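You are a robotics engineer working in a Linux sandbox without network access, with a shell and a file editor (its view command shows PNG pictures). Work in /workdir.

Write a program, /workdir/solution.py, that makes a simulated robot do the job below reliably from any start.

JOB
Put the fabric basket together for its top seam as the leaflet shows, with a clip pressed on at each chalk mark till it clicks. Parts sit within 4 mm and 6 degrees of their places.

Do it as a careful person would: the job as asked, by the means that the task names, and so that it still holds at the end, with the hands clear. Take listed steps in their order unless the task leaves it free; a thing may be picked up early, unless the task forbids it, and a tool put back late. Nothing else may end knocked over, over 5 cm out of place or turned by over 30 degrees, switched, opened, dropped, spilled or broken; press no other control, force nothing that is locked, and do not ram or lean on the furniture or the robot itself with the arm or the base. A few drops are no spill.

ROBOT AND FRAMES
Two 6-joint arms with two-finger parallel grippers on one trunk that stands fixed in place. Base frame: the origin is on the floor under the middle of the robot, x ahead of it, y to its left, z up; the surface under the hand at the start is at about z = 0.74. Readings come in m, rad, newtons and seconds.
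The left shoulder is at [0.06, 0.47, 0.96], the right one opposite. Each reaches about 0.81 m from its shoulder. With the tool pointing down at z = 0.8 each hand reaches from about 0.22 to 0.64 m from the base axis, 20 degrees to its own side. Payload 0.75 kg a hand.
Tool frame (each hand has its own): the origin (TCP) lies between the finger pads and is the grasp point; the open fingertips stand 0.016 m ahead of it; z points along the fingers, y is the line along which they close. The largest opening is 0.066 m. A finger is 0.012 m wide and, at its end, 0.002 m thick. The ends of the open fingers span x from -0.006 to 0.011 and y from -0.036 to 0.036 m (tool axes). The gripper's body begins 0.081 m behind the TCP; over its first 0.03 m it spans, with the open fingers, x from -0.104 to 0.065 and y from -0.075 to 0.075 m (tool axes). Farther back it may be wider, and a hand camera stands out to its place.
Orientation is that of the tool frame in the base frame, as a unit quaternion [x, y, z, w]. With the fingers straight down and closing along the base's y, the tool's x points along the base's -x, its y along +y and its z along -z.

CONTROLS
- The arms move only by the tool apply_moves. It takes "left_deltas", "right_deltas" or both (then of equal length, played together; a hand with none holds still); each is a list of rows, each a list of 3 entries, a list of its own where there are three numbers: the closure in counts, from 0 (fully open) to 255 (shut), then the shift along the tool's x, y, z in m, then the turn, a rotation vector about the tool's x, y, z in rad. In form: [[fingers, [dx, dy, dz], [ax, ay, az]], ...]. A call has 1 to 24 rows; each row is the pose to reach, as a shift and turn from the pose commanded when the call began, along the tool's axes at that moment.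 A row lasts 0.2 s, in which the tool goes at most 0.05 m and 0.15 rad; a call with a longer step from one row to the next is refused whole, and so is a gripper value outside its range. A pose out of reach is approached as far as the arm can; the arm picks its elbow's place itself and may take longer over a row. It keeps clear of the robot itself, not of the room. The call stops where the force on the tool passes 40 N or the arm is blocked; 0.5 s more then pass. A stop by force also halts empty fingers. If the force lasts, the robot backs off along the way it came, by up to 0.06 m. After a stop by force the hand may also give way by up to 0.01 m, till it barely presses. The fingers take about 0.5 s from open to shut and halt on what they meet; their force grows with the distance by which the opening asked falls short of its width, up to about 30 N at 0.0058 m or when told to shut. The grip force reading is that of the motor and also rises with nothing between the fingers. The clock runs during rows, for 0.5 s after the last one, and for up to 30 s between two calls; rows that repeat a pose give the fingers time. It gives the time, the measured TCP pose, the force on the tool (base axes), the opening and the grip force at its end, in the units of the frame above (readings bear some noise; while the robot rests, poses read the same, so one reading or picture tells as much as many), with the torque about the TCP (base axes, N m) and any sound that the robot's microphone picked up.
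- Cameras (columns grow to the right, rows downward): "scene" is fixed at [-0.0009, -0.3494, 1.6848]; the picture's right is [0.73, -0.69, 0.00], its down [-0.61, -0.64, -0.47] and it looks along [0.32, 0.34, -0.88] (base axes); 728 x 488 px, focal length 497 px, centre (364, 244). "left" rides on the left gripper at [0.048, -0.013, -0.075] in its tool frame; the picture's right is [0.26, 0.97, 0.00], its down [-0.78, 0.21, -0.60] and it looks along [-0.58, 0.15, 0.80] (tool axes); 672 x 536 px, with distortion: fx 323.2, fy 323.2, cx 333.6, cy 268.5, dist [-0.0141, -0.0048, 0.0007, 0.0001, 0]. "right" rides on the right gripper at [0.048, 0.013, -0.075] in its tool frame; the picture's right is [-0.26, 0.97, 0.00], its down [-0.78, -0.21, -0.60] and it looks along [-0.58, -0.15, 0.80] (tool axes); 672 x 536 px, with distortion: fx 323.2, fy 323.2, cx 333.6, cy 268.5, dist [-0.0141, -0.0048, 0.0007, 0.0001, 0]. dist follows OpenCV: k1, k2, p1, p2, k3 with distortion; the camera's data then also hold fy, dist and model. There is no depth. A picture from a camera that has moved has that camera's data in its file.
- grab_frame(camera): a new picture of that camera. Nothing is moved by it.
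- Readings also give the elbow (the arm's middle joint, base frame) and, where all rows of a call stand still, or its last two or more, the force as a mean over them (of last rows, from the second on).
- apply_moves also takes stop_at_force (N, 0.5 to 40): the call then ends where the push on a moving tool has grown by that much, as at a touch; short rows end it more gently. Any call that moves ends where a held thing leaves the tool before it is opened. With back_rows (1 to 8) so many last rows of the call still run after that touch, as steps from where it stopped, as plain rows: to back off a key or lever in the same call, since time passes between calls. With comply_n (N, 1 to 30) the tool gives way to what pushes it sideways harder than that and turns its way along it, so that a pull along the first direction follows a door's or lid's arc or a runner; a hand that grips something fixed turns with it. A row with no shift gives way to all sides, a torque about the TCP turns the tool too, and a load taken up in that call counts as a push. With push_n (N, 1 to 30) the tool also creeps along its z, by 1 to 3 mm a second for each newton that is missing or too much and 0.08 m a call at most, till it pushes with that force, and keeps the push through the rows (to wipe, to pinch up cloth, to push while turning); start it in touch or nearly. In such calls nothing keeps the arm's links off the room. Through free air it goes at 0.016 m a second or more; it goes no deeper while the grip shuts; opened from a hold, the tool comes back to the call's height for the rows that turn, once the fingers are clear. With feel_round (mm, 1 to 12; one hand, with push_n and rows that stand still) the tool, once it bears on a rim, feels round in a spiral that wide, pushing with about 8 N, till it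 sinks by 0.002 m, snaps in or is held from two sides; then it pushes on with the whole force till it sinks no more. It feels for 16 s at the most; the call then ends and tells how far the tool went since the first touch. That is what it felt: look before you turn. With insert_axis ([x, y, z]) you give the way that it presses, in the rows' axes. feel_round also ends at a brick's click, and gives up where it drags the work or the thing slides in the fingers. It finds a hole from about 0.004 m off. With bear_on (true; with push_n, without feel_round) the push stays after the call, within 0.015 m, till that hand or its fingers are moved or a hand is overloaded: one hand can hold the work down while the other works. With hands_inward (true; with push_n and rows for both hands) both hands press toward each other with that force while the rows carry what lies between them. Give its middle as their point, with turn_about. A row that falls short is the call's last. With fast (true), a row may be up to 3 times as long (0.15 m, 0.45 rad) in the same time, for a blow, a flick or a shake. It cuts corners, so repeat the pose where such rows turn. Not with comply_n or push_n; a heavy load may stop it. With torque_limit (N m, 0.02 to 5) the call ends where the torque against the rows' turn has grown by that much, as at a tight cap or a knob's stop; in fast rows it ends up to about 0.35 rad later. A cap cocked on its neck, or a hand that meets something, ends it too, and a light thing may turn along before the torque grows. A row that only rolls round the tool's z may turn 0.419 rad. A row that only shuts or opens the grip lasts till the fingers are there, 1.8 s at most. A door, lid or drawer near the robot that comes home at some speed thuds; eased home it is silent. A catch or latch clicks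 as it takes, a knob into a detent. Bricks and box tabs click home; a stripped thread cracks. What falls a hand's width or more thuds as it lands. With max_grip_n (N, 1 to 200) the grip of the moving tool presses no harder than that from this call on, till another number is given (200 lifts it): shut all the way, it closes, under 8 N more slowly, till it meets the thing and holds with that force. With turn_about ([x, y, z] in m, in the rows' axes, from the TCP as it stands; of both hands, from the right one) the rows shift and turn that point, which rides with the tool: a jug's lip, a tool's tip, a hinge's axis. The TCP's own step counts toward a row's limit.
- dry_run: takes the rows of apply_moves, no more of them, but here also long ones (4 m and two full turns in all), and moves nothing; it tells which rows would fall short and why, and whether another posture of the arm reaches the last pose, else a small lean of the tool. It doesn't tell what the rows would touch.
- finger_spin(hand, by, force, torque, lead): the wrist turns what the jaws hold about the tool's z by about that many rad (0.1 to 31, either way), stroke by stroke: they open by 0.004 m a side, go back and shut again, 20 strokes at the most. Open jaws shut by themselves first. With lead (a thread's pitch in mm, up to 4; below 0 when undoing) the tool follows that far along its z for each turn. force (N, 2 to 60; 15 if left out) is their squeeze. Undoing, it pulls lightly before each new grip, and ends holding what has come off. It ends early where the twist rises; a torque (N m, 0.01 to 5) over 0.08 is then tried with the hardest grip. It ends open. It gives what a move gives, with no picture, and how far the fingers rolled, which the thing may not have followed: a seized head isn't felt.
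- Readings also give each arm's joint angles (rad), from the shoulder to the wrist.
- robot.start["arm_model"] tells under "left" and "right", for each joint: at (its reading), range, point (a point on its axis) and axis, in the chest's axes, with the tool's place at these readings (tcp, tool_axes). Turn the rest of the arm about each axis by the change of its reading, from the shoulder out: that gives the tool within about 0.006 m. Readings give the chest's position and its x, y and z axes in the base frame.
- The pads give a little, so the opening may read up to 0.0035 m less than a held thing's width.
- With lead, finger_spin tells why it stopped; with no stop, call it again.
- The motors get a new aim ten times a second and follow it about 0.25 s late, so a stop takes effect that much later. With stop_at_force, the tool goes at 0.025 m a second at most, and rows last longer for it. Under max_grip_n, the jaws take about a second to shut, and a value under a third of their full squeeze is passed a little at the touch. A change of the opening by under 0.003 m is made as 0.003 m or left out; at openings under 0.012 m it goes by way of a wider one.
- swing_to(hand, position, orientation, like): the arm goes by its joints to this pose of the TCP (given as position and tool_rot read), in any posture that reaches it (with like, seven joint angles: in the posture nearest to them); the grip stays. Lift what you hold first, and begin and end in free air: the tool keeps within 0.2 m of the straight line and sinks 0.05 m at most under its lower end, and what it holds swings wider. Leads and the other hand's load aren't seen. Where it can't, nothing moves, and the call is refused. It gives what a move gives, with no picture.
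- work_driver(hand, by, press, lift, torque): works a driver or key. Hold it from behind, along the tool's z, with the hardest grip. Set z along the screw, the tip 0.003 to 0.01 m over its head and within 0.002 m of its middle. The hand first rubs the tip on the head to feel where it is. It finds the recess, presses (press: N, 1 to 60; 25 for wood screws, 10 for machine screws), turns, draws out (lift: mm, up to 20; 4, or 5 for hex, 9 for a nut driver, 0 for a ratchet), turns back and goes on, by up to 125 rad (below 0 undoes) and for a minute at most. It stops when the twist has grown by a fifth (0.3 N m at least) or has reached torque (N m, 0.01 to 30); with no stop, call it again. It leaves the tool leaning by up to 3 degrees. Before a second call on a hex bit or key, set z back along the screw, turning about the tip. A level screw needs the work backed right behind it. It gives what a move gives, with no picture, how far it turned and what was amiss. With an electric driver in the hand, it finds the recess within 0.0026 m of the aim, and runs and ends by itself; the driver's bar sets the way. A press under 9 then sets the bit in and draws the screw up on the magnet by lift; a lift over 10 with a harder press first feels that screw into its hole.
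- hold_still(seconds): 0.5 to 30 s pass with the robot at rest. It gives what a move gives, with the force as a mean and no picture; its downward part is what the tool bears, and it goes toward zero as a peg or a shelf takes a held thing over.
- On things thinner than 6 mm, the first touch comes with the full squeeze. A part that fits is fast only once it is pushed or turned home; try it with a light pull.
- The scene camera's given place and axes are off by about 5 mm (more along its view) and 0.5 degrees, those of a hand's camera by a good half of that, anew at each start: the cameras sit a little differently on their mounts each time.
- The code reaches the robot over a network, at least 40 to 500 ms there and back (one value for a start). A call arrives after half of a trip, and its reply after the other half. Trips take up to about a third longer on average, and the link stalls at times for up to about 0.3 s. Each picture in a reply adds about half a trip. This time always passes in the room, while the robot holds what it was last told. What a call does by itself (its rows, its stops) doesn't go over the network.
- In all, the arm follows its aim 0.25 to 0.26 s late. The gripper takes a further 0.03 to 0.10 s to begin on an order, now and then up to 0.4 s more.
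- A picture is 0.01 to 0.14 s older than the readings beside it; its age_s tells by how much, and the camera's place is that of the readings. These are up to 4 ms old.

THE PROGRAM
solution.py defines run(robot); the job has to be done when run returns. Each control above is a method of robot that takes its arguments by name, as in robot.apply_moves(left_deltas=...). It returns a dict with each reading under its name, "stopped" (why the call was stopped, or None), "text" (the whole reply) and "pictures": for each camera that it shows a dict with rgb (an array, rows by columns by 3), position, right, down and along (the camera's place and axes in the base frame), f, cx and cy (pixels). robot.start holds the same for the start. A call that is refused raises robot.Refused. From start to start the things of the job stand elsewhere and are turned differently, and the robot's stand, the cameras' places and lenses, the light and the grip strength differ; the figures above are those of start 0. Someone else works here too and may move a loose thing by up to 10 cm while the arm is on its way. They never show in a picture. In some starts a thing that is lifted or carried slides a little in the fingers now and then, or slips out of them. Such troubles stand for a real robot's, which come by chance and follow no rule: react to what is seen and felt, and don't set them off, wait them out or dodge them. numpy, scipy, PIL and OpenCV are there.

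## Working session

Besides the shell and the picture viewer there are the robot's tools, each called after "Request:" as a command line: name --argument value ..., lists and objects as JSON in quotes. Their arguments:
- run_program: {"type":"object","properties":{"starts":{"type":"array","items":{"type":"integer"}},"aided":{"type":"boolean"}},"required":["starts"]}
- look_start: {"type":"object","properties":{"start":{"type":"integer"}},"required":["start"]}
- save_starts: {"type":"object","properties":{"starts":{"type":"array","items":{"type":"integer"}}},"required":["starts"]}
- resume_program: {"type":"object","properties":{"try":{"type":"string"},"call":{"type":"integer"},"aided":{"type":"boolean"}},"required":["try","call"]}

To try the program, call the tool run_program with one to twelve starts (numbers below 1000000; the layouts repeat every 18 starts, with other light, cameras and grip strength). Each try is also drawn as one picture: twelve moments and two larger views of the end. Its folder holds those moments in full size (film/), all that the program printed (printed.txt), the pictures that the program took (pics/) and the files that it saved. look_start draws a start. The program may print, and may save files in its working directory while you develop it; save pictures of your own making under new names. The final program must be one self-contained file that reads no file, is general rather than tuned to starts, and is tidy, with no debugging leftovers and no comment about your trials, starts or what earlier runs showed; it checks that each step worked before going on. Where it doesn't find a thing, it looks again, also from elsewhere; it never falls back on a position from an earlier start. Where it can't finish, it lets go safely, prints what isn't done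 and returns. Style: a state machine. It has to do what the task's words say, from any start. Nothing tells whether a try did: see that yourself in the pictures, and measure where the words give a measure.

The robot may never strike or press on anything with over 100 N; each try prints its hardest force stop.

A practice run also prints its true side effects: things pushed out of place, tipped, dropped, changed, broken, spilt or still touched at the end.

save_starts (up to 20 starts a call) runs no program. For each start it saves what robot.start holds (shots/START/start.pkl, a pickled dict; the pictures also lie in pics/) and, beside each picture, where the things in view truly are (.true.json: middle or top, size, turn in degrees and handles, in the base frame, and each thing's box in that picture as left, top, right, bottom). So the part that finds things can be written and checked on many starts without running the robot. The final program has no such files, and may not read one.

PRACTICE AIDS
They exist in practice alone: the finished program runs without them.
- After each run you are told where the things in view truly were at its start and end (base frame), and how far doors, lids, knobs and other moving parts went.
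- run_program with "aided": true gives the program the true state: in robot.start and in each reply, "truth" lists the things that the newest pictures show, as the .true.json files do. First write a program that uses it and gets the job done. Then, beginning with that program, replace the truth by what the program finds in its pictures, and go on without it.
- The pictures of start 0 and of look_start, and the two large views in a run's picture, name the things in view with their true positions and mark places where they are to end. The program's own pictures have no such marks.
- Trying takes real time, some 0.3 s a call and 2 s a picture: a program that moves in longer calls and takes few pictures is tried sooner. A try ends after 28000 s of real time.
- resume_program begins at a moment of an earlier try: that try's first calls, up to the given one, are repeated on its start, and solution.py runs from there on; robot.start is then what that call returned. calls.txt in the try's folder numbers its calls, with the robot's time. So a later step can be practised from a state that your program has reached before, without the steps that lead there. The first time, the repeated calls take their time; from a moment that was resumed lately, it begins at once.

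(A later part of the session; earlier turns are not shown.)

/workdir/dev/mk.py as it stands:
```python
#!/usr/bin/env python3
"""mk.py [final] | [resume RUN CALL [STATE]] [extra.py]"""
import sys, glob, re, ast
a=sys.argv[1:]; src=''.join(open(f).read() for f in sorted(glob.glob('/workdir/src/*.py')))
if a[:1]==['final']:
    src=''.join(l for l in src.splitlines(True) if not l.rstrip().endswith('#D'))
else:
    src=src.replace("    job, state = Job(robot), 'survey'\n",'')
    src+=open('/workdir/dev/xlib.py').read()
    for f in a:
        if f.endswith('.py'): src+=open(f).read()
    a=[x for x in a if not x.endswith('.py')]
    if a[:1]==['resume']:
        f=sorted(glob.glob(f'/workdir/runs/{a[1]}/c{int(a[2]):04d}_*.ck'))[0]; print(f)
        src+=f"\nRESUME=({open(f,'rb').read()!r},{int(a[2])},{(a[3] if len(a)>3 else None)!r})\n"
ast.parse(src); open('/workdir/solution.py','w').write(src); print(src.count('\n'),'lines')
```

```bash
cd /workdir && sed -n 431,700p src/g_job.py
```

```text
    def take_basket(self):
        arm = self.right
        arm.fingers(OPEN)
        basket = upright(self.locate(arm, BASKET_PART, 0.25, slant=40)[1])
        wall = [(SIDE_WALL, flat(*self.place['rack'].p))]

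        def merit(option):
            start, end = basket * option[0], self.bench * option[1] * option[0]
            room = arm.leeway(start, start.shifted(0, 0, 0.06), end, end.shifted(0, 0, 0.135))
            return min(room, 0.2) - 0.003 * slope(start) - 10 * (room < 0 or clearance(end, 0.04, wall) < 0.01)

        grips = wall_grips(0.0905, 0.0655, 0.09, (0, 12, -12, 20, -20, 28, -28, 35, -35, 42, -42))
        hold, self.target = max(((h, f) for h in grips for f in FLIPS), key=merit)
        self.pick_up(arm, BASKET_PART, basket, hold, 0.009)
        return 'put_basket'

    def put_basket(self):
        arm, target = self.right, self.bench * self.target
        arm.travel(target.shifted(0, 0, 0.03) * arm.held.inv(), 0.025)
        self.see_held(arm, arm.look(), (0.003, 0.002, 0.05, 0.008), 0.9)
        with suppress(Blocked):
            arm.line(target.shifted(0, 0, -0.002) * arm.held.inv(), step=0.003, stop_at_force=14)
        log('      down', ((arm.now * arm.held).p - target.p) * 1000, arm.force)  #D
        if not arm.holding or (arm.now * arm.held).p[2] > TABLE + 0.015:
            raise Blocked('the basket is not set down')
        arm.fingers(0.036)
        self.withdraw(arm)
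        self.place['shell'] = upright(target, TABLE) * (HALF_TURN if target.R[0, 0] < 0 else Pose())
        self.scene.on_bench = True
        self.calibrate(arm, BASKET_PART, ((0.24, 0, 25), (0.22, 80, 25), (0.22, -80, 25)))
        return self.next_step()

    # ------------------------------------------------------------ states: stiffeners and handles

    def sheet_plans(self, sheet, pose, basket, leeway):
        """Grips from which the camera sees the sheet's leading corner, each with its way round in the wall; the best first."""
        arm, options = self.right, []
        obstacles = [(SIDE_WALL, flat(*self.place['rack'].p))]
        for tilt, extra in product((0, 10, 20, 28, 35), (0, 0.0008)):
            lead = 0.036 + (0.0018 + extra) * tilt * (sheet.height + 0.085) / 0.177
            along = max(sheet.length / 2 - lead, -0.022 if sheet.model is HANDLE else 0.02 - sheet.length / 2)
            hold = pinch([along, 0, sheet.height - 0.003 - 10 * along ** 2 * (sheet.model is HANDLE)], 0, rad(tilt))
            for start, wall in product((pose, pose * HALF_TURN), (sheet.wall, sheet.wall * HALF_TURN)):
                end = basket * wall * Pose([0, 0, RIM]) * hold
                room = arm.leeway(start * hold, (start * hold).shifted(0, 0, 0.035),
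                                  end.shifted(0, 0, 0.03), end.shifted(0, 0, max(0.02 - sheet.height, sheet.level - RIM)))
                if room > leeway and clearance(end, AJAR, obstacles) > 0:
                    options.append((min(room, 0.18) - (0.003 + extra) * tilt, start, hold, wall))
        return [option[1:] for option in sorted(options, key=lambda option: -option[0])]

    def take_sheet(self):
        arm, sheet = self.right, self.scene.sheets[0]
        arm.fingers(OPEN)
        if self.setbacks:
            self.locate(arm, RACK_PART, 0.3)
        shot = arm.look_at((self.place['rack'] * sheet.in_rack)([0, 0, 0.6 * sheet.height]), 0.23, 20 * (self.setbacks % 3), 35)
        rack = fit_outline(shot, RACK, self.place['rack'], (0.004, 0.004, 0.002, 0.006, 0.006, 0.02), (12, 5), self.scene.waiting())
        log('  rack', f'{rack.share:.2f}', rack.count, pv(self.place['rack'].inv() * rack.pose))  #D
        self.place['rack'] = upright(rack.pose, TABLE)
        slot = rack.pose * sheet.in_rack
        fit = fit_outline(shot, sheet.model, slot, (0.006, 0.001, 0.001, 0.03, 0.005, 0.006), (16, 6),
                          self.scene.waiting()[1:] + [(RACK, rack.pose)], pivot=(0, 0, 0.01))
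        log('  sheet', f'{fit.share:.2f}', fit.count, pv(slot.inv() * fit.pose))  #D
        draw(shot, [rack, fit], 'sheet')  #D
        if rack.share < 0.45 or fit.share < 0.45:
            raise Setback(f'the {sheet.name} is not in its slot')
        pose = upright(slot * Pose(slot.inv()(fit.pose([0, 0, 0.01])) * [1, 0.5, 0]))
        plans = self.sheet_plans(sheet, pose, self.place['shell'], -0.04)
        if not plans:
            raise Blocked(f'the {sheet.name} is out of reach')
        pose, hold, self.target = plans[0]
        arm.fingers(0.03)
        arm.travel(arm.raised(pose * hold, (pose * hold).p[2] + 0.04))
        self.grasp(arm, sheet.model, pose, hold, 0.002)
        got = arm.held.inv()
        arm.held = Pose(got.p * [1, 0, 1], ry(turn_of(got.R @ hold.R.T)[1]) @ hold.R).inv()
        arm.rise(0.035, 0.006)
        log('      lifted', (arm.now.p - arm.goal.p) * 1000, arm.force)  #D
        return 'put_sheet'

    def see_gap(self, shot):
        """Refits the basket to the part of its rim where the held sheet's leading corner goes."""
        arm, sheet = self.right, self.scene.sheets[0]
        spot = self.target([sheet.length / 2 - 0.0006 * slope(arm.held), 0, RIM])
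        fit = match_rim(shot, self.place['shell'], spot, [(arm.load, arm.now * arm.held)])
        log('  gap', f'{fit.share:.2f}', fit.count, self.target.R.T @ (self.place['shell'].inv() * fit.pose).p * 1000)  #D
        draw(shot, [Fit(arm.now * arm.held), fit], 'over')  #D
        if fit.share > 0.6 and fit.count > 12:
            self.place['shell'] = fit.pose

    def over_gap(self, ahead, height, out=0.0, tilt=SHEET_TILT, sway=0.0):
        """The tool pose that has the held sheet's leading corner at a place over its gap, and its far end tilted up.

        It is tilted further if the arm can't reach otherwise.
        """
        arm, sheet = self.right, self.scene.sheets[0]
        out += (0, 0, 0.0008, -0.0008)[self.setbacks % 4]
        corner = self.place['shell'] * self.target * flat(sheet.length / 2 + ahead, out, RIM + height, sway)
        tools = (corner * Pose(R=ry(tilt + more)) * sheet.corner.inv() * arm.held.inv() for more in np.arange(0, 0.25, 0.01))
        return max(tools, key=lambda tool: min(arm.leeway(tool), -0.035))

    def off_gap(self):
        """How far the held sheet's leading corner lies to the side of where it should."""
        arm, corner = self.right, (self.right.held * self.scene.sheets[0].corner).p
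        off = (self.over_gap(0, 0)(corner) - arm.now(corner)) @ (self.place['shell'] * self.target).R
        log('   miss', off * 1000)  #D
        return abs(off[1])

    def put_sheet(self):
        """Lines the tilted sheet's leading corner up over its gap."""
        arm, sheet = self.right, self.scene.sheets[0]

        def arrive(*where):
            across = np.diag([0.3, 1, 0.3]) @ (self.place['shell'] * self.target).R.T
            arm.arrive(self.over_gap(*where), (arm.held * sheet.corner).p, 0.0004, across, 0.018, 4)
            return arm.look()

        arm.travel(self.over_gap(-0.003, 0.02, 0.04 * np.sign(self.target.inv().p[1])), 0.03)
        shot = arm.look()
        self.basket_in(shot, arm)
        self.see_held(arm, shot, SHEET_PLAY)
        shot = arrive(-0.003, 0.007, 0.011)
        self.see_held(arm, shot, SHEET_PLAY, 0.75)
        self.see_gap(shot)
        for _ in range(3):
            self.see_gap(arrive(-0.003, 0.003))
            if self.off_gap() < 0.0006:
                break
        return 'lower_sheet'

    def thread(self, ahead, sway):
        """Lowers the sheet by small steps till its far end is in the gap too; tells whether it has met nothing."""
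        arm, sheet = self.right, self.scene.sheets[0]
        arm.line(self.over_gap(ahead, -0.005, sway=sway), step=0.0015)
        for depth in SHEET_TILT * sheet.length + np.array([0.001, 0.004, 0.007, 0.01]):
            arm.line(self.over_gap(ahead, -depth, sway=sway), step=0.0015)
            log('      step', ahead, sway, (arm.now.p - arm.goal.p) * 1000, arm.force)  #D
            if arm.now.p[2] - arm.goal.p[2] > 0.0012 and arm.force[2] > 5.8:
                return False
        return True

    def lower_sheet(self):
        """The sheet goes in by its leading corner and slides up to the rib there.

        If its far end then meets the rim, it is tried a little to either side. At last it is set level.
        """
        arm, sheet = self.right, self.scene.sheets[0]
        arm.sink(arm.goal.shifted(0, 0, -0.008), step=0.0015)
        threaded = self.thread(0.002, 0) or any(self.thread(0.003, sway) for sway in (0.02, -0.02, 0.04, -0.04))
        shot = arm.look()
        self.see_gap(shot)
        if not threaded or self.see_held(arm, shot, SHEET_PLAY, 0.75 * (sheet.model is HANDLE)) > rad(2) or self.off_gap() > 0.003:
            raise Blocked(f'the {sheet.name} has missed its gap')
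        depth = self.lowest(lambda d: self.over_gap(0, -d, tilt=0), np.arange(RIM - sheet.level - 0.002, 0, -0.001))
        with suppress(Blocked):
            arm.sink(self.over_gap(0, -0.012 - SHEET_TILT * sheet.length, tilt=0), self.over_gap(0, -depth, tilt=0),
                     step=0.004, stop_at_force=14)
        if sheet.model is not HANDLE:
            self.let_sink(arm)
        arm.fingers(AJAR)
        self.withdraw(arm)
        return 'check_sheet'

    def check_sheet(self):
        arm, sheet = self.right, self.scene.sheets[0]
        if sheet.model is HANDLE:
            basket = self.place['shell']
            home = basket * sheet.home
            shot = arm.look_at(home([0, 0, 0.05]), 0.22, 0, 45)
            basket = self.basket_in(shot, arm).pose
            home = basket * sheet.home
            fit = max((fit_outline(shot, HANDLE, home.shifted(0, 0, z), (0.002, 0.0005, 0.004, 0.03, 0.05, 0.005), (14, 6),
                                   [(BASKET, basket)], pivot=(0, 0, 0.03)) for z in (0, 0.009, 0.018)), key=Fit.merit)
            log('  check', f'{fit.share:.2f}', fit.count, pv(home.inv() * fit.pose))  #D
            draw(shot, [fit], 'check')  #D
            if fit.share < 0.55:
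                raise Setback('the handle is not seen in its place')
            tops = np.array([[-0.02, 0, 0.1], [0.02, 0, 0.1]])
            if (fit.pose(tops) - home(tops))[:, 2].max() > 0.0055 + 0.0005 * self.setbacks:
                self.tamp(arm, fit.pose, home, tops)
                raise Setback('the handle sat too high')
        else: draw(arm.look(), [], 'after')  #D
        tell('stiff', 'handle', 'shell')  #D
        self.scene.fitted.append((sheet.model, sheet.home))
        self.scene.sheets.pop(0)
        self.scene.spots.clear()
        return self.next_step()

    # ------------------------------------------------------------ states: clips

    def see_clips(self, point, distance, swing):
        """Looks at a part of the table and notes the loose clips there."""
        scene, shot = self.scene, self.right.look_at(point, distance, swing, 15, [PLATE])
        fast = np.array([pose(CLIP_MIDDLE) for model, pose in scene.fittings(self.place['shell']) if model is CLIP] + [[0, 0, 0]])
        for spot in green_spots(shot):
            x, y, _ = self.place['rack'].inv()(spot)
            on_rim = np.linalg.norm(np.cross(fast - shot.camera.p, unit(spot - shot.camera.p)), axis=1).min() < 0.022
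            if -0.25 < x < 0.17 and -0.43 < y < 0.4 and not on_rim and shot.sample(shot.free, shot.project(spot[None]))[0]:
                if all(np.linalg.norm(spot - p) > 0.018 for p in scene.spots):
                    scene.spots.append(spot)
        log('  spots', np.round(np.array(scene.spots).reshape(-1, 3)[:, :2] * 1000).tolist())  #D
        draw(shot, [], 'spots')  #D

    def find_clips(self):
        scene, rack = self.scene, self.place['rack']
        self.park(self.left)
        self.right.fingers(OPEN)
        self.locate(self.right, RACK_PART, 0.3)
        scene.spots.clear()
        for x, y in CLIP_VIEWS:
            self.see_clips(rack([x, y, 0.02]), 0.28, 40 * (self.setbacks % 3))
        if not scene.spots and scene.on_bench:
            raise Setback('no loose clip is found')
        scene.spots.sort(key=lambda p: np.linalg.norm(p - self.place['shell'].p))
        return 'take_clip' if scene.on_bench else 'choose_bench'

    def way_to(self, tool, obstacles, spare=0.0):
        """The pose, set off or leant to a side if need be, from which the fingers can close on a clip; none without room."""
        if abs(tool.R[2, 1]) > 0.2 or slope(tool) > 56 or self.right.leeway(tool, tool.shifted(0, 0, 0.03)) < 0.03:
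            return None
        ways = (tool * Pose(FINGERTIP + [0, y, 0], rx(lean)) * Pose(-FINGERTIP)
                for lean in (0, 0.2, -0.2)[:3 if spare < 0 else 1] for y in (0, 0.003, -0.003))
        return next((way for way in ways if clearance(way, AJAR, obstacles) > spare and self.right.leeway(way) > 0), None)

    def seat_for(self, hold, obstacles, spare):
        """The next seat, the way round that suits a grip best; none for a grip that can't press the clip on."""
        if abs(hold.R[1, 1]) < 0.9 or slope(hold) > 28 or not self.scene.on_bench:
            return None
        seats = [self.scene.seats[0] * flip for flip in FLIPS]
        tools = [self.place['shell'] * seat * hold for seat in seats]
        merits = [min(self.right.leeway(tool, tool.shifted(0, 0, 0.045)) / 10, clearance(tool, AJAR, obstacles) - spare) for tool in tools]
        return seats[np.argmax(merits)] if max(merits) > 0 else None

    def free_places(self, near):
        """Places on the table and the rack where a clip can be put down, the best first."""
        rack, basket = self.place['rack'], self.place['shell']
        table = [(x, y, 0) for x in np.arange(-0.15, 0.06, 0.025) for y in (0.19, 0.22, 0.25, -0.185, -0.22, -0.26, -0.3)]
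        lanes = [(x, y, z) for x, z in ((-0.18, 0), (-0.078, 0.008), (-0.02, 0.008)) for y in np.arange(-0.1, 0.13, 0.02)]
        places = [p for p in rack(table + lanes) if all(np.linalg.norm((p - q)[:2]) > 0.04 for q in self.scene.spots if q is not near)
                  and all((np.abs(b.inv()(p)[:2]) > [0.18, 0.11]).any() for b in (basket, self.bench))]
        return sorted(places, key=lambda p: np.linalg.norm((p - near)[:2]) + 20 * (p[2] - TABLE) + 3 * max(0, rack.p[0] - 0.12 - p[0]))

    def rest_finder(self, obstacles, near):
        """A function that gives, for a grip and a stage, a pose in which the clip can be put down and taken on."""
        places, leeway = self.free_places(near), self.right.leeway
        has_way = lru_cache(None)(lambda tool: self.way_to(tool, obstacles))

        @lru_cache(None)
        def berths(stage, place):
            poses = [flat(*places[place], yaw) * ATTITUDES[STAGES[stage][0]] for yaw in rad(np.arange(0, 360, 15))]
            return [(pose, pose * grip) for pose, grip in product(poses, onward_grips(stage)) if leeway(pose * grip) > 0.1]

        def rest_for(hold, stage):
            flips = [flip for flip in FLIPS if can_rest(ATTITUDES[STAGES[stage][0]] * flip, hold)]
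            for place in range(len(places) if flips else 0):
                options = [(leeway(pose * flip * hold, onward), pose * flip, onward)
                           for pose, onward in berths(stage, place) for flip in flips]
                for room, pose, onward in sorted(options, key=lambda option: -option[0]):
                    if room > 0.1 and has_way(onward) and self.way_to(pose * hold, obstacles):
                        return pose
            return None

        return rest_for

    def clip_plan(self, pose, spot):
        """The grip that brings a loose clip nearest to being pressed on, and the pose from which the fingers close.

        A tight grip is put up with if it saves a stage, and the more readily once a clip has been put down.
        """
```

```bash
cd /workdir && sed -n 701,930p src/g_job.py
```

```text
        arm, obstacles, plans = self.right, self.scene.obstacles(self.right, spot), {}
        rest_for = self.rest_finder(obstacles, spot)

        def cost(plan):
            hold, way = plan
            repeats = sum((np.array(tool.apart(pose * hold)) < [0.02, 0.4]).all() for tool in self.tried)
            return (max(slope(pose * hold), slope(hold) - 7) + 100 * max(0, 0.15 - arm.leeway(pose * hold))
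                    + np.dot([4000, 200], hold.apart(way)) + 15 * repeats)

        for spare in (0, -0.003):
            ways = [(hold, self.way_to(pose * hold, obstacles, spare)) for hold in CLIP_GRIPS]
            plans[spare] = sorted(((hold, pose.inv() * way) for hold, way in ways if way), key=cost)

        def serves(hold, stage, spare):
            if stage < 0:
                return slope(hold) < 21 and self.seat_for(hold, obstacles, 0.003 + spare)
            return rest_for(hold, stage)

        tight = 500 if self.effort < 4 else 150
        for stage, spare in sorted(product(range(-1, len(STAGES)), plans), key=lambda x: x[0] - tight * x[1]):
            plan = next((p for p in plans[spare] if serves(p[0], stage, spare)), None)
            if plan:
                return plan
        raise Setback('there is no room to take this clip')

    def see_clip(self, spot):
        """Looks closely from two sides at the clip near a spot."""
        scene, rack = self.scene, self.place['rack']
        screens = [(BASKET_BULK, self.place['shell']), PLATE]
        shots = [self.right.look_at(spot, 0.15, swing + 30 * (self.setbacks % 3), 45, screens) for swing in (-40, 40)]
        nearest = [min(green_spots(shot), key=lambda p: np.linalg.norm(p - spot), default=UP) for shot in shots]
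        centre = np.mean([spot] + 2 * [p for p in nearest if np.linalg.norm(p - spot) < 0.03], 0)
        clip = match_clip(shots, centre, rack, screens + [(RACK, rack)])
        for shot in shots: draw(shot, [], 'clip')  #D
        log('  clip', clip.attitude, pp(clip.base), f'{clip.share:.2f}', (centre - spot) * 1000)  #D
        if clip.share < 0.6:
            scene.spots.pop()
            raise Setback('there is no clip at this spot')
        spot[:2] = clip.middle[:2]
        scene.spots[:] = [p for p in scene.spots if p is spot or np.linalg.norm(p - spot) > 0.018]
        return clip

    def take_clip(self):
        arm, scene = self.right, self.scene
        if not scene.spots:
            return 'find_clips'
        spot = scene.spots[0]
        scene.spots.append(scene.spots.pop(0))
        arm.fingers(OPEN)
        clip = self.see_clip(spot)
        hold, way = self.clip_plan(clip.pose, spot)
        log('  grip', pv(way), round(slope(clip.pose * hold)), round(slope(hold)))  #D
        self.tried.append(clip.pose * hold)
        above = (clip.pose * way).shifted(0, 0, 0.028)
        arm.fingers(AJAR)
        arm.travel(above.shifted(0, 0, 0.015))
        arm.arrive(above, FINGERTIP, 0.002, rise=0.015, tries=2)
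        shot = arm.look()
        clip = pinpoint_clip(shot, clip, [(RACK, self.place['rack'])])
        log('  before', pp(clip.base), f'{clip.share:.2f}')  #D
        draw(shot, [], 'before')  #D
        if clip.share < 0.45:
            raise Setback('the clip is no longer there')
        width = 0.014 if abs(hold.R[0, 1]) > 0.9 else 0.012 if slope(hold) < 21 else 0.016
        self.grasp(arm, CLIP, clip.pose, way, width, 0.022)
        self.hold = hold * Pose((arm.held * hold).inv().p * [1, 0, 1])
        self.planned, arm.held = hold, self.hold.inv()
        scene.spots.pop()
        arm.rise(0.028, 0.006)
        return 'press_clip'

    def rest_clip(self):
        """Puts the clip down to grip it anew; at worst where it lay."""
        arm, rest_for = self.right, self.rest_finder(self.scene.obstacles(self.right), self.source.p)
        target = next(filter(None, (rest_for(self.planned, stage) for stage in range(len(STAGES)))), self.source * arm.held)
        log('  rest', pp(target), round(slope(target * arm.held.inv())))  #D
        arm.travel(target.shifted(0, 0, 0.025) * arm.held.inv())
        self.note_fall(CLIP, target)
        arm.arrive(target.shifted(0, 0, 0.005) * arm.held.inv(), arm.held.p, 0.0015)
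        arm.line(target.shifted(0, 0, -0.0005) * arm.held.inv(), step=0.0015)
        log('      down', (arm.now.p - arm.goal.p) * 1000, arm.force)  #D
        arm.fingers(0.032)
        if self.effort > 15:
            self.scene.spots.append(self.scene.spots.pop(0))
        arm.rise(0.035, 0.006)
        return 'take_clip' if self.scene.on_bench else 'choose_bench'

    def press_clip(self):
        """Lines the clip up over its mark and presses till it clicks; a grip that doesn't serve is changed first."""
        arm, scene = self.right, self.scene
        seat = self.seat_for(arm.held.inv(), scene.obstacles(arm), -0.003)
        if not seat or self.failed == 'press_clip' and self.setbacks % 2 == 0:
            self.failed = None
            return 'rest_clip'

        def tool(height):
            return (self.place['shell'] * seat).shifted(0, 0, height) * arm.held.inv()

        arm.travel(tool(0.043))
        for slack in (1, 1, 1.2, 1.4, 1.6):
            shot = arm.look()
            fit = held_clip(shot, arm.now, self.hold.inv())
            log('  in hand', f'{fit.share:.2f}', fit.count, pv(self.hold * arm.now.inv() * fit.pose), 'tilt', round(np.degrees(fit.pose.tilt)), true_clip(fit.pose))  #D
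            if fit.share < 0.5:
                draw(shot, [fit], 'lost')  #D
                raise Setback('the clip does not sit in the hand as it should')
            arm.held = arm.now.inv() * fit.pose
            basket = self.basket_in(shot, arm)
            self.place['shell'] = match_marks(shot, basket.pose, scene.seats)
            log('  marks', (basket.pose.inv() * self.place['shell']).p[0] * 1000)  #D
            draw(shot, [fit, basket], 'over')  #D
            miss = (self.place['shell'] * seat).inv() * arm.now * arm.held
            log('   miss', pv(miss))  #D
            if (np.abs(miss.p - [0, 0, 0.023]) < slack * np.array([0.0013, 0.001, 0.003])).all() and miss.apart(Pose())[1] < 0.04:
                break
            if miss.tilt > 0.25:
                return 'rest_clip'
            arm.arrive(tool(0.023), arm.held.p, 0.0008)
        else:
            raise Setback('the clip does not come over its mark')
        arm.heard = ''
        arm.sink(tool(0.012), step=0.003)
        for depth in (0.001, 0.003, 0.005):
            arm.line(tool(-depth), step=0.003)
            log('      down', (arm.now.p - arm.goal.p) * 1000, arm.force)  #D
            if arm.force[2] > 4.5:
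                break
        if arm.now.p[2] - arm.goal.p[2] > 0.0075:
            raise Blocked('the clip does not go down over the wall')
        for force in (14, 21, 27):
            arm.press(0.6 * force, 0.85 * force, force, force)
            log('      press', force, (arm.now.p - arm.goal.p) * 1000, arm.force, arm.heard)  #D
            if 'snap' in arm.heard:
                break
        arm.press(0.5 * force, 0.2 * force, 0)
        if 'snap' not in arm.heard:
            raise Setback('the clip has not clicked')
        scene.fitted.append((CLIP, scene.seats.pop(0)))
        arm.fingers(AJAR)
        arm.rise(0.035)
        return self.next_step()

    # ------------------------------------------------------------ states: setbacks and the end

    def recover(self):
        """Backs off and notes where a lost part fell; then the failed step is tried again, from its pick if need be."""
        for arm in self.scene.arms:
            if arm.load and not arm.holding:
                self.note_fall(arm.load, arm.now * arm.held)
            if not arm.holding:
                arm.fingers(max(AJAR, arm.gap))
            if arm.goal.p[2] < 1.0:
                arm.rise(0.03)
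        if not any(arm.holding for arm in self.scene.arms) and self.failed in LOST:
            return LOST[self.failed]
        if self.failed == 'put_insert' and not self.astray and self.setbacks % 2 == 0:
            self.put_back(self.left)
            return 'take_insert'
        self.failed = AGAIN.get(self.failed, self.failed)
        return 'find_basket' if self.failed in NEEDS_BASKET and (self.astray or self.setbacks % 3 == 0) else self.failed

    def put_back(self, arm):
        """Sets the load down where it was gripped."""
        arm.travel(arm.raised(self.source, self.source.p[2] + 0.04))
        with suppress(Blocked):
            arm.line(self.source, step=0.004, stop_at_force=12)
        arm.fingers(max(AJAR, arm.gap))
        self.withdraw(arm)

    def note_fall(self, model, pose):
        if model is CLIP:
            self.scene.spots.insert(0, np.r_[pose(CLIP_MIDDLE)[:2], TABLE + 0.021])
        for part in (LINING_PART, PAD_PART, BASKET_PART):
            if model is part.model:
                self.place[part.name] = upright(pose, part.level)

    def find_basket(self):
        self.park(self.left)
        self.locate(self.right, self.scene.basket, 0.3)
        if self.scene.inserts:
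            self.place['shell'] = self.skew * self.place['shell']
            self.park(self.right)
        return self.failed

    def finish(self):
        for arm in self.scene.arms:
            arm.fingers(OPEN)
            self.park(arm)
        tell('clip', 'shell')  #D

    def give_up(self):
        """Puts back what a hand still holds, and gets the hands clear."""
        print('Not done:', ', '.join(self.scene.undone()) or 'parking the hands')
        for arm in self.scene.arms:
            with suppress(Setback):
                if arm.holding:
                    self.put_back(arm)
            with suppress(Setback):
                arm.fingers(max(AJAR, arm.gap))
                self.withdraw(arm)
                self.park(arm)

    def advance(self, state):
        """Runs a state, and gives the next one."""
        self.effort += 1
        try:
            return getattr(self, state if self.setbacks < 9 and self.effort < 60 else 'give_up')()
        except Setback as trouble:
            print(f'Setback in {state}: {trouble}')
            log(f'SETBACK in {state}: {trouble}')  #D
            self.setbacks, self.astray = self.setbacks + 1, isinstance(trouble, Astray)
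            if state not in ('recover', 'find_basket'):
                self.failed = state
            return 'recover'


AGAIN = {'lower_lining': 'put_insert', 'lower_pad': 'put_insert', 'lower_sheet': 'put_sheet'}
LOST = {'put_insert': 'take_insert', 'lower_lining': 'check_insert', 'lower_pad': 'check_insert', 'put_basket': 'take_basket',
        'put_sheet': 'take_sheet', 'lower_sheet': 'check_sheet', 'rest_clip': 'take_clip',
        'press_clip': 'take_clip'}
NEEDS_BASKET = ('put_insert', 'put_sheet', 'check_sheet', 'press_clip')


def run(robot):
    job, state = Job(robot), 'survey'
    job, state = dev_job(robot)  #D
    while state:
        checkpoint(job, state)  #D
        state = job.advance(state)
```

```bash
cd /workdir && python3 dev/mk.py final && python3 dev/names.py; grep -n "\.read\b" src/*.py dev/xlib.py dev/lib.py; grep -n "log(\|draw(\|tell(\|DEV\|#D" solution.py; awk 'length>125{print FILENAME": "FNR": "length}' src/*.py | wc -l;  grep -v '#D$' src/*.py -h | awk 'length>120' | wc -l; grep -v '#D$' src/*.py -h | awk 'length>130' | wc -l; for c in "red" "deep red" "lit red" pink green glare stripes felt cool warm light; do echo "$c: $(grep -o "'$c'" solution.py | wc -l)"; done; cat dev/names.py
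```

```text
2063 lines
unused run
unused __mul__
unused __call__
src/b_vision.py:16:        self.read = Pose(picture['position'], u @ v)
src/b_vision.py:17:        self.camera = camera or self.read
dev/lib.py:2:for _f in sorted(glob.glob('/workdir/src/*.py')): exec(compile(open(_f).read(), _f, 'exec'))
dev/lib.py:33:    p=load(f); sh=Shot(p); tool=sh.read*camera_mount(side).inv(); sh.camera=tool*mt; hide_fingers(sh,tool,gap); return sh
dev/lib.py:78:    sh=Shot(load(f)); tool=sh.read*camera_mount(side).inv(); tool=pose_at(side,joints_for(side,tool)+OFF[side]); sh.camera=tool*mt; hide_fingers(sh,tool,gap); return sh
dev/lib.py:93:    src=open('/workdir/dev/xlib.py').read(); a=src.index('def thaw'); b=src.index('def checkpoint'); DEV={'robot':None}
167:                level = np.log(r + 15)
178:                m = np.log(g + 12) / 1.2
1432:    def withdraw(self, arm):
1529:        self.withdraw(arm)
1624:        self.withdraw(arm)
1750:        self.withdraw(arm)
2006:        self.withdraw(arm)
2037:                self.withdraw(arm)
31
62
12
red: 17
deep red: 4
lit red: 2
pink: 2
green: 9
glare: 2
stripes: 3
felt: 6
cool: 8
warm: 4
light: 6
import ast, builtins, sys, symtable, re
src=open('/workdir/solution.py').read()
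top=symtable.symtable(src,'s','exec'); defined={s.get_name() for s in top.get_symbols() if s.is_assigned() or s.is_imported() or s.is_namespace()}|set(dir(builtins))
def walk(t):
    for s in t.get_symbols():
        if s.is_global() and s.is_referenced() and s.get_name() not in defined: print('undefined',s.get_name(),'in',t.get_name())
    for c in t.get_children(): walk(c)
walk(top)
tree=ast.parse(src)
attrs={n.attr for n in ast.walk(tree) if isinstance(n,ast.Attribute) and isinstance(n.ctx,ast.Store)}|{n.name for n in ast.walk(tree) if isinstance(n,ast.FunctionDef)}
for n in ast.walk(tree):
    if isinstance(n,ast.Attribute) and isinstance(n.value,ast.Name) and n.value.id in('self','arm','scene','sheet','insert','shot','fit','clip') and n.attr not in attrs: print('attr?',n.value.id,n.attr,n.lineno)
for n in ast.walk(tree):
    names=[n.name] if isinstance(n,(ast.FunctionDef,ast.ClassDef)) else [n.id] if isinstance(n,ast.Name) and isinstance(n.ctx,ast.Store) and n.id.isupper() else [n.attr] if isinstance(n,ast.Attribute) and isinstance(n.ctx,ast.Store) else []
    for k in names:
        if len(re.findall(r'\b'+k+r'\b',src))<2: print('unused',k)
```

```bash
cd /workdir && cp -r src keep/src_045 && cp solution.py /tmp/final_before.py && for f in src/*.py; do grep -n '' $f | grep -v '#D$' | awk -v f=$(basename $f) '{l=$0; sub(/^[0-9]+:/,"",l); if (length(l)>120) print f":"$0}'; done; cat dev/ed.py
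```

```text
b_vision.py:130:        self.corners = self.middle[:, None] + ((2 * CORNERS - [0, 0, 1]) * self.half[:, None]) @ self.axes.transpose(0, 2, 1)
b_vision.py:355:    """The part of a picture around a point, as evidence for a green thing: 1 for, -1 against, 0 where it may be hidden."""
b_vision.py:385:        sums = (cv2.matchTemplate(self.evidence, self.silhouette(model, pose, self.reach), cv2.TM_CCORR) for pose in poses)
c_models.py:28:        m.edge(wall((-along, out, 0)), wall((along, out, 0)), wall.R @ [0, -0.1, 1], wall.R @ [0, -0.1, -1], 1.4, 'rim', 3)
c_models.py:107:WALLS = [((-95, s * 61, 0), (95, s * 71, 100)) for s in (-1, 1)] + [((s * 86, -70, 0), (s * 95, 70, 100)) for s in (-1, 1)]
c_models.py:119:    """For places (mm) on the rim's level: masks of the shell, the open gap, the lining, the marks and the rim's borders."""
c_models.py:121:    out = np.hypot(np.maximum(x - 88.7, 0), np.maximum(y - 63.7, 0)) + np.minimum(np.maximum(x - 88.7, y - 63.7), 0) - 3.3
c_models.py:126:    return [shell & ~chalk, (out < 0) & (into < 0) & ~ribs, (np.abs(into - 1.25) < 1.25) | ribs, shell & chalk] + borders
d_hand.py:89:        box = np.stack(np.meshgrid(*(np.linspace(a, b, int((b - a) / 16) + 2) for a, b in zip(low, high))), -1).reshape(-1, 3)
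e_arm.py:94:        carried = pose.inv()(SHOULDER[self.side] + rz(q[0]) @ ry(q[1]) @ [0, 0, UPPER] + 0.035 * np.vstack([np.eye(3), -np.eye(3)]))
e_arm.py:161:        return max((high.shifted(inward * d) for d in np.arange(0, 0.2, 0.005)), key=lambda p: min(need, self.leeway(p)))
e_arm.py:195:            if np.linalg.norm(weights @ miss) < within and np.linalg.norm(twist) < 0.009 or miss[2] < -0.007 and self.force[2] > 9:
e_arm.py:213:        drop = np.array([self.goal.p[2] - pose_at(self.side, self.want + self.offset + 1e-4 * e).p[2] for e in np.eye(6)])
e_arm.py:270:                v = np.array([np.r_[T.p - [0, 0, z], T.R[:2, 2], wrap(T.yaw - group[0][0].yaw, np.pi)] for T, z in group])
e_arm.py:271:                out.append(((v - np.median(v, 0) * [1, 1, 0, 0, 0, 1]) / [0.001, 0.001, 0.001, 0.007, 0.007, 0.004]).ravel())
e_arm.py:285:        """Looks at a point past some screens, swung (degrees) from the shoulder's line of sight, as far as there is room."""
f_clips.py:9:# How a clip is put down on its way to being pressed on, the lean of the next grip and its next attitude; the best first.
f_clips.py:10:STAGES = (('upright', 0, None), ('on its side', 47, 'upright'), ('on a leg', 50, 'upright'), ('on its side', 90, 'on its side'),
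f_clips.py:48:    kinds = [(name, yaw) for name in ATTITUDES for yaw in rad(np.arange(0, 360 if 'its side' in name or 'leg' in name else 180, 15))]
g_job.py:50:        self.name, self.part, self.grips, self.home, self.before, self.after = part.name, part, grips, home, before, after
g_job.py:58:        self.name, self.model, self.length, self.height, self.wall, self.level = name, model, length, height, wall, level
g_job.py:68:    return [Insert(LINING_PART, lining_grips, 0.004, SHELL_PART, LINED_PART, ways * [0.087, 0.062, 0] + 0.096 * UP, 0.0035),
g_job.py:75:    return ([Sheet('long stiffener', LONG_CARD, 0.154, 0.092, x, 0.062, w, 0.004) for x, w in zip(SLOTS[1:], long_walls)]
g_job.py:76:            + [Sheet('short stiffener', SHORT_CARD, 0.104, 0.058, x, -0.09, w, 0.004) for x, w in zip(SLOTS[1:], short_walls)]
g_job.py:77:            + [Sheet('handle', HANDLE, 0.104, 0.104, SLOTS[0], y, w, 0.062) for y, w in zip((-0.072, 0.072), short_walls)])
g_job.py:140:        spread = (0.01, 0.01, 0.004, 0.015, 0.015, 0.06) if len(arm.sightings) > 2 else (0.02, 0.02, 0.015, 0.05, 0.05, 0.1)
g_job.py:152:                starts = [p * flat(0, 0, 0, a) for p in search_box([shot], part.colour, part.size, part.level, aim, 0.22)
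g_job.py:203:        self.grasp(arm, part.model, upright(fit.pose).shifted(fit.pose(hold.p) - upright(fit.pose)(hold.p)), hold, thickness)
g_job.py:222:            wide = max((fit_with(3, swing, (30, 12, 5)) for swing in np.arange(-4, 5) * 0.09), key=lambda f: f.merit(0.5))
g_job.py:238:        fit = max((fit_outline(shot, self.scene.basket.model, before, (far, far, 0.002, 0.008, 0.008, 5 * far), reaches, others)
g_job.py:305:        return next((z for z in heights if all(clearance(tool(z), gap, walls) > 0.003 for gap in (0.003, AJAR))), heights[-1])
g_job.py:308:        """The tool pose for the held insert; a corner of it may be set in from the walls, with the rest leaning up from it."""
g_job.py:310:        part = Pose(corner + [-sx * inset, -sy * inset, height], turn([-0.14 * sy * lean, 0.1 * sx * lean, 0])) * Pose(-corner)
g_job.py:317:        fit = max((fit_outline(shot, MOUTH, before * Pose(far * outward), (0.008, 0.008, 0.002, 0.008, 0.008, 0.03), reaches, lining, before)
g_job.py:356:            arm.sink(self.over_shell(self.lowest(self.over_shell, np.arange(0.006, 0.1, 0.001))), step=0.005, stop_at_force=14)
g_job.py:367:        arm.sink(self.over_shell(0.09, corner, -0.0045, 1), self.over_shell(0.087, corner, -0.0045), self.over_shell(0.077), step=0.003)
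g_job.py:371:            arm.sink(self.over_shell(self.lowest(self.over_shell, np.arange(0.009, 0.1, 0.001))), step=0.005, stop_at_force=14)
g_job.py:381:        tools = [pinch(home(point), home.yaw + rad(a), rad(t)) * Pose(-FINGERTIP) for t in (0, 15, -15) for a in (45, 135, 225, 315)]
g_job.py:382:        tool = max(tools, key=lambda t: min(arm.leeway(t, t.shifted(0, 0, 0.1)) / 50, clearance(t, 0, obstacles) + 0.004, 0.003))
g_job.py:394:        fit = max((fit_outline(shot, insert.part.model, home.shifted(0, 0, z), (0.002, 0.002, 0.005, lean, lean, 0.02), reaches,
g_job.py:396:                   for z, lean, reaches in [(0, 0.03, (10, 5))] + [(z, 0.1, (24, 10, 5)) for z in np.arange(0.01, 0.1, 0.015)]), key=Fit.merit)
g_job.py:425:        self.bench = next(filter(serves, sorted(benches, key=lambda b: len(in_way(b)) + abs(b.p[0] - 0.45))), benches[0])
g_job.py:467:        """Grips from which the camera sees the sheet's leading corner, each with its way round in the wall; the best first."""
g_job.py:477:                                  end.shifted(0, 0, 0.03), end.shifted(0, 0, max(0.02 - sheet.height, sheet.level - RIM)))
g_job.py:487:        shot = arm.look_at((self.place['rack'] * sheet.in_rack)([0, 0, 0.6 * sheet.height]), 0.23, 20 * (self.setbacks % 3), 35)
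g_job.py:488:        rack = fit_outline(shot, RACK, self.place['rack'], (0.004, 0.004, 0.002, 0.006, 0.006, 0.02), (12, 5), self.scene.waiting())
g_job.py:530:        tools = (corner * Pose(R=ry(tilt + more)) * sheet.corner.inv() * arm.held.inv() for more in np.arange(0, 0.25, 0.01))
g_job.py:583:        if not threaded or self.see_held(arm, shot, SHEET_PLAY, 0.75 * (sheet.model is HANDLE)) > rad(2) or self.off_gap() > 0.003:
g_job.py:603:            fit = max((fit_outline(shot, HANDLE, home.shifted(0, 0, z), (0.002, 0.0005, 0.004, 0.03, 0.05, 0.005), (14, 6),
g_job.py:625:        fast = np.array([pose(CLIP_MIDDLE) for model, pose in scene.fittings(self.place['shell']) if model is CLIP] + [[0, 0, 0]])
g_job.py:629:            if -0.25 < x < 0.17 and -0.43 < y < 0.4 and not on_rim and shot.sample(shot.free, shot.project(spot[None]))[0]:
g_job.py:649:        """The pose, set off or leant to a side if need be, from which the fingers can close on a clip; none without room."""
g_job.py:654:        return next((way for way in ways if clearance(way, AJAR, obstacles) > spare and self.right.leeway(way) > 0), None)
g_job.py:662:        merits = [min(self.right.leeway(tool, tool.shifted(0, 0, 0.045)) / 10, clearance(tool, AJAR, obstacles) - spare) for tool in tools]
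g_job.py:668:        table = [(x, y, 0) for x in np.arange(-0.15, 0.06, 0.025) for y in (0.19, 0.22, 0.25, -0.185, -0.22, -0.26, -0.3)]
g_job.py:669:        lanes = [(x, y, z) for x, z in ((-0.18, 0), (-0.078, 0.008), (-0.02, 0.008)) for y in np.arange(-0.1, 0.13, 0.02)]
g_job.py:670:        places = [p for p in rack(table + lanes) if all(np.linalg.norm((p - q)[:2]) > 0.04 for q in self.scene.spots if q is not near)
g_job.py:672:        return sorted(places, key=lambda p: np.linalg.norm((p - near)[:2]) + 20 * (p[2] - TABLE) + 3 * max(0, rack.p[0] - 0.12 - p[0]))
g_job.py:682:            return [(pose, pose * grip) for pose, grip in product(poses, onward_grips(stage)) if leeway(pose * grip) > 0.1]
g_job.py:775:        target = next(filter(None, (rest_for(self.planned, stage) for stage in range(len(STAGES)))), self.source * arm.held)
g_job.py:814:            if (np.abs(miss.p - [0, 0, 0.023]) < slack * np.array([0.0013, 0.001, 0.003])).all() and miss.apart(Pose())[1] < 0.04:
g_job.py:918:LOST = {'put_insert': 'take_insert', 'lower_lining': 'check_insert', 'lower_pad': 'check_insert', 'put_basket': 'take_basket',
def edit(p,*pairs):
    p='/workdir/src/'+p; s=open(p).read()
    for a,b in pairs:
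        if isinstance(a,tuple):
            assert s.count(a[0])==1,(s.count(a[0]),a[0]); i=s.index(a[0]); j=s.index(a[1],i) if a[1] else len(s); s=s[:i]+b+s[j:]
        else:
            assert s.count(a)==1,(s.count(a),a); s=s.replace(a,b)
    open(p,'w').write(s)
```

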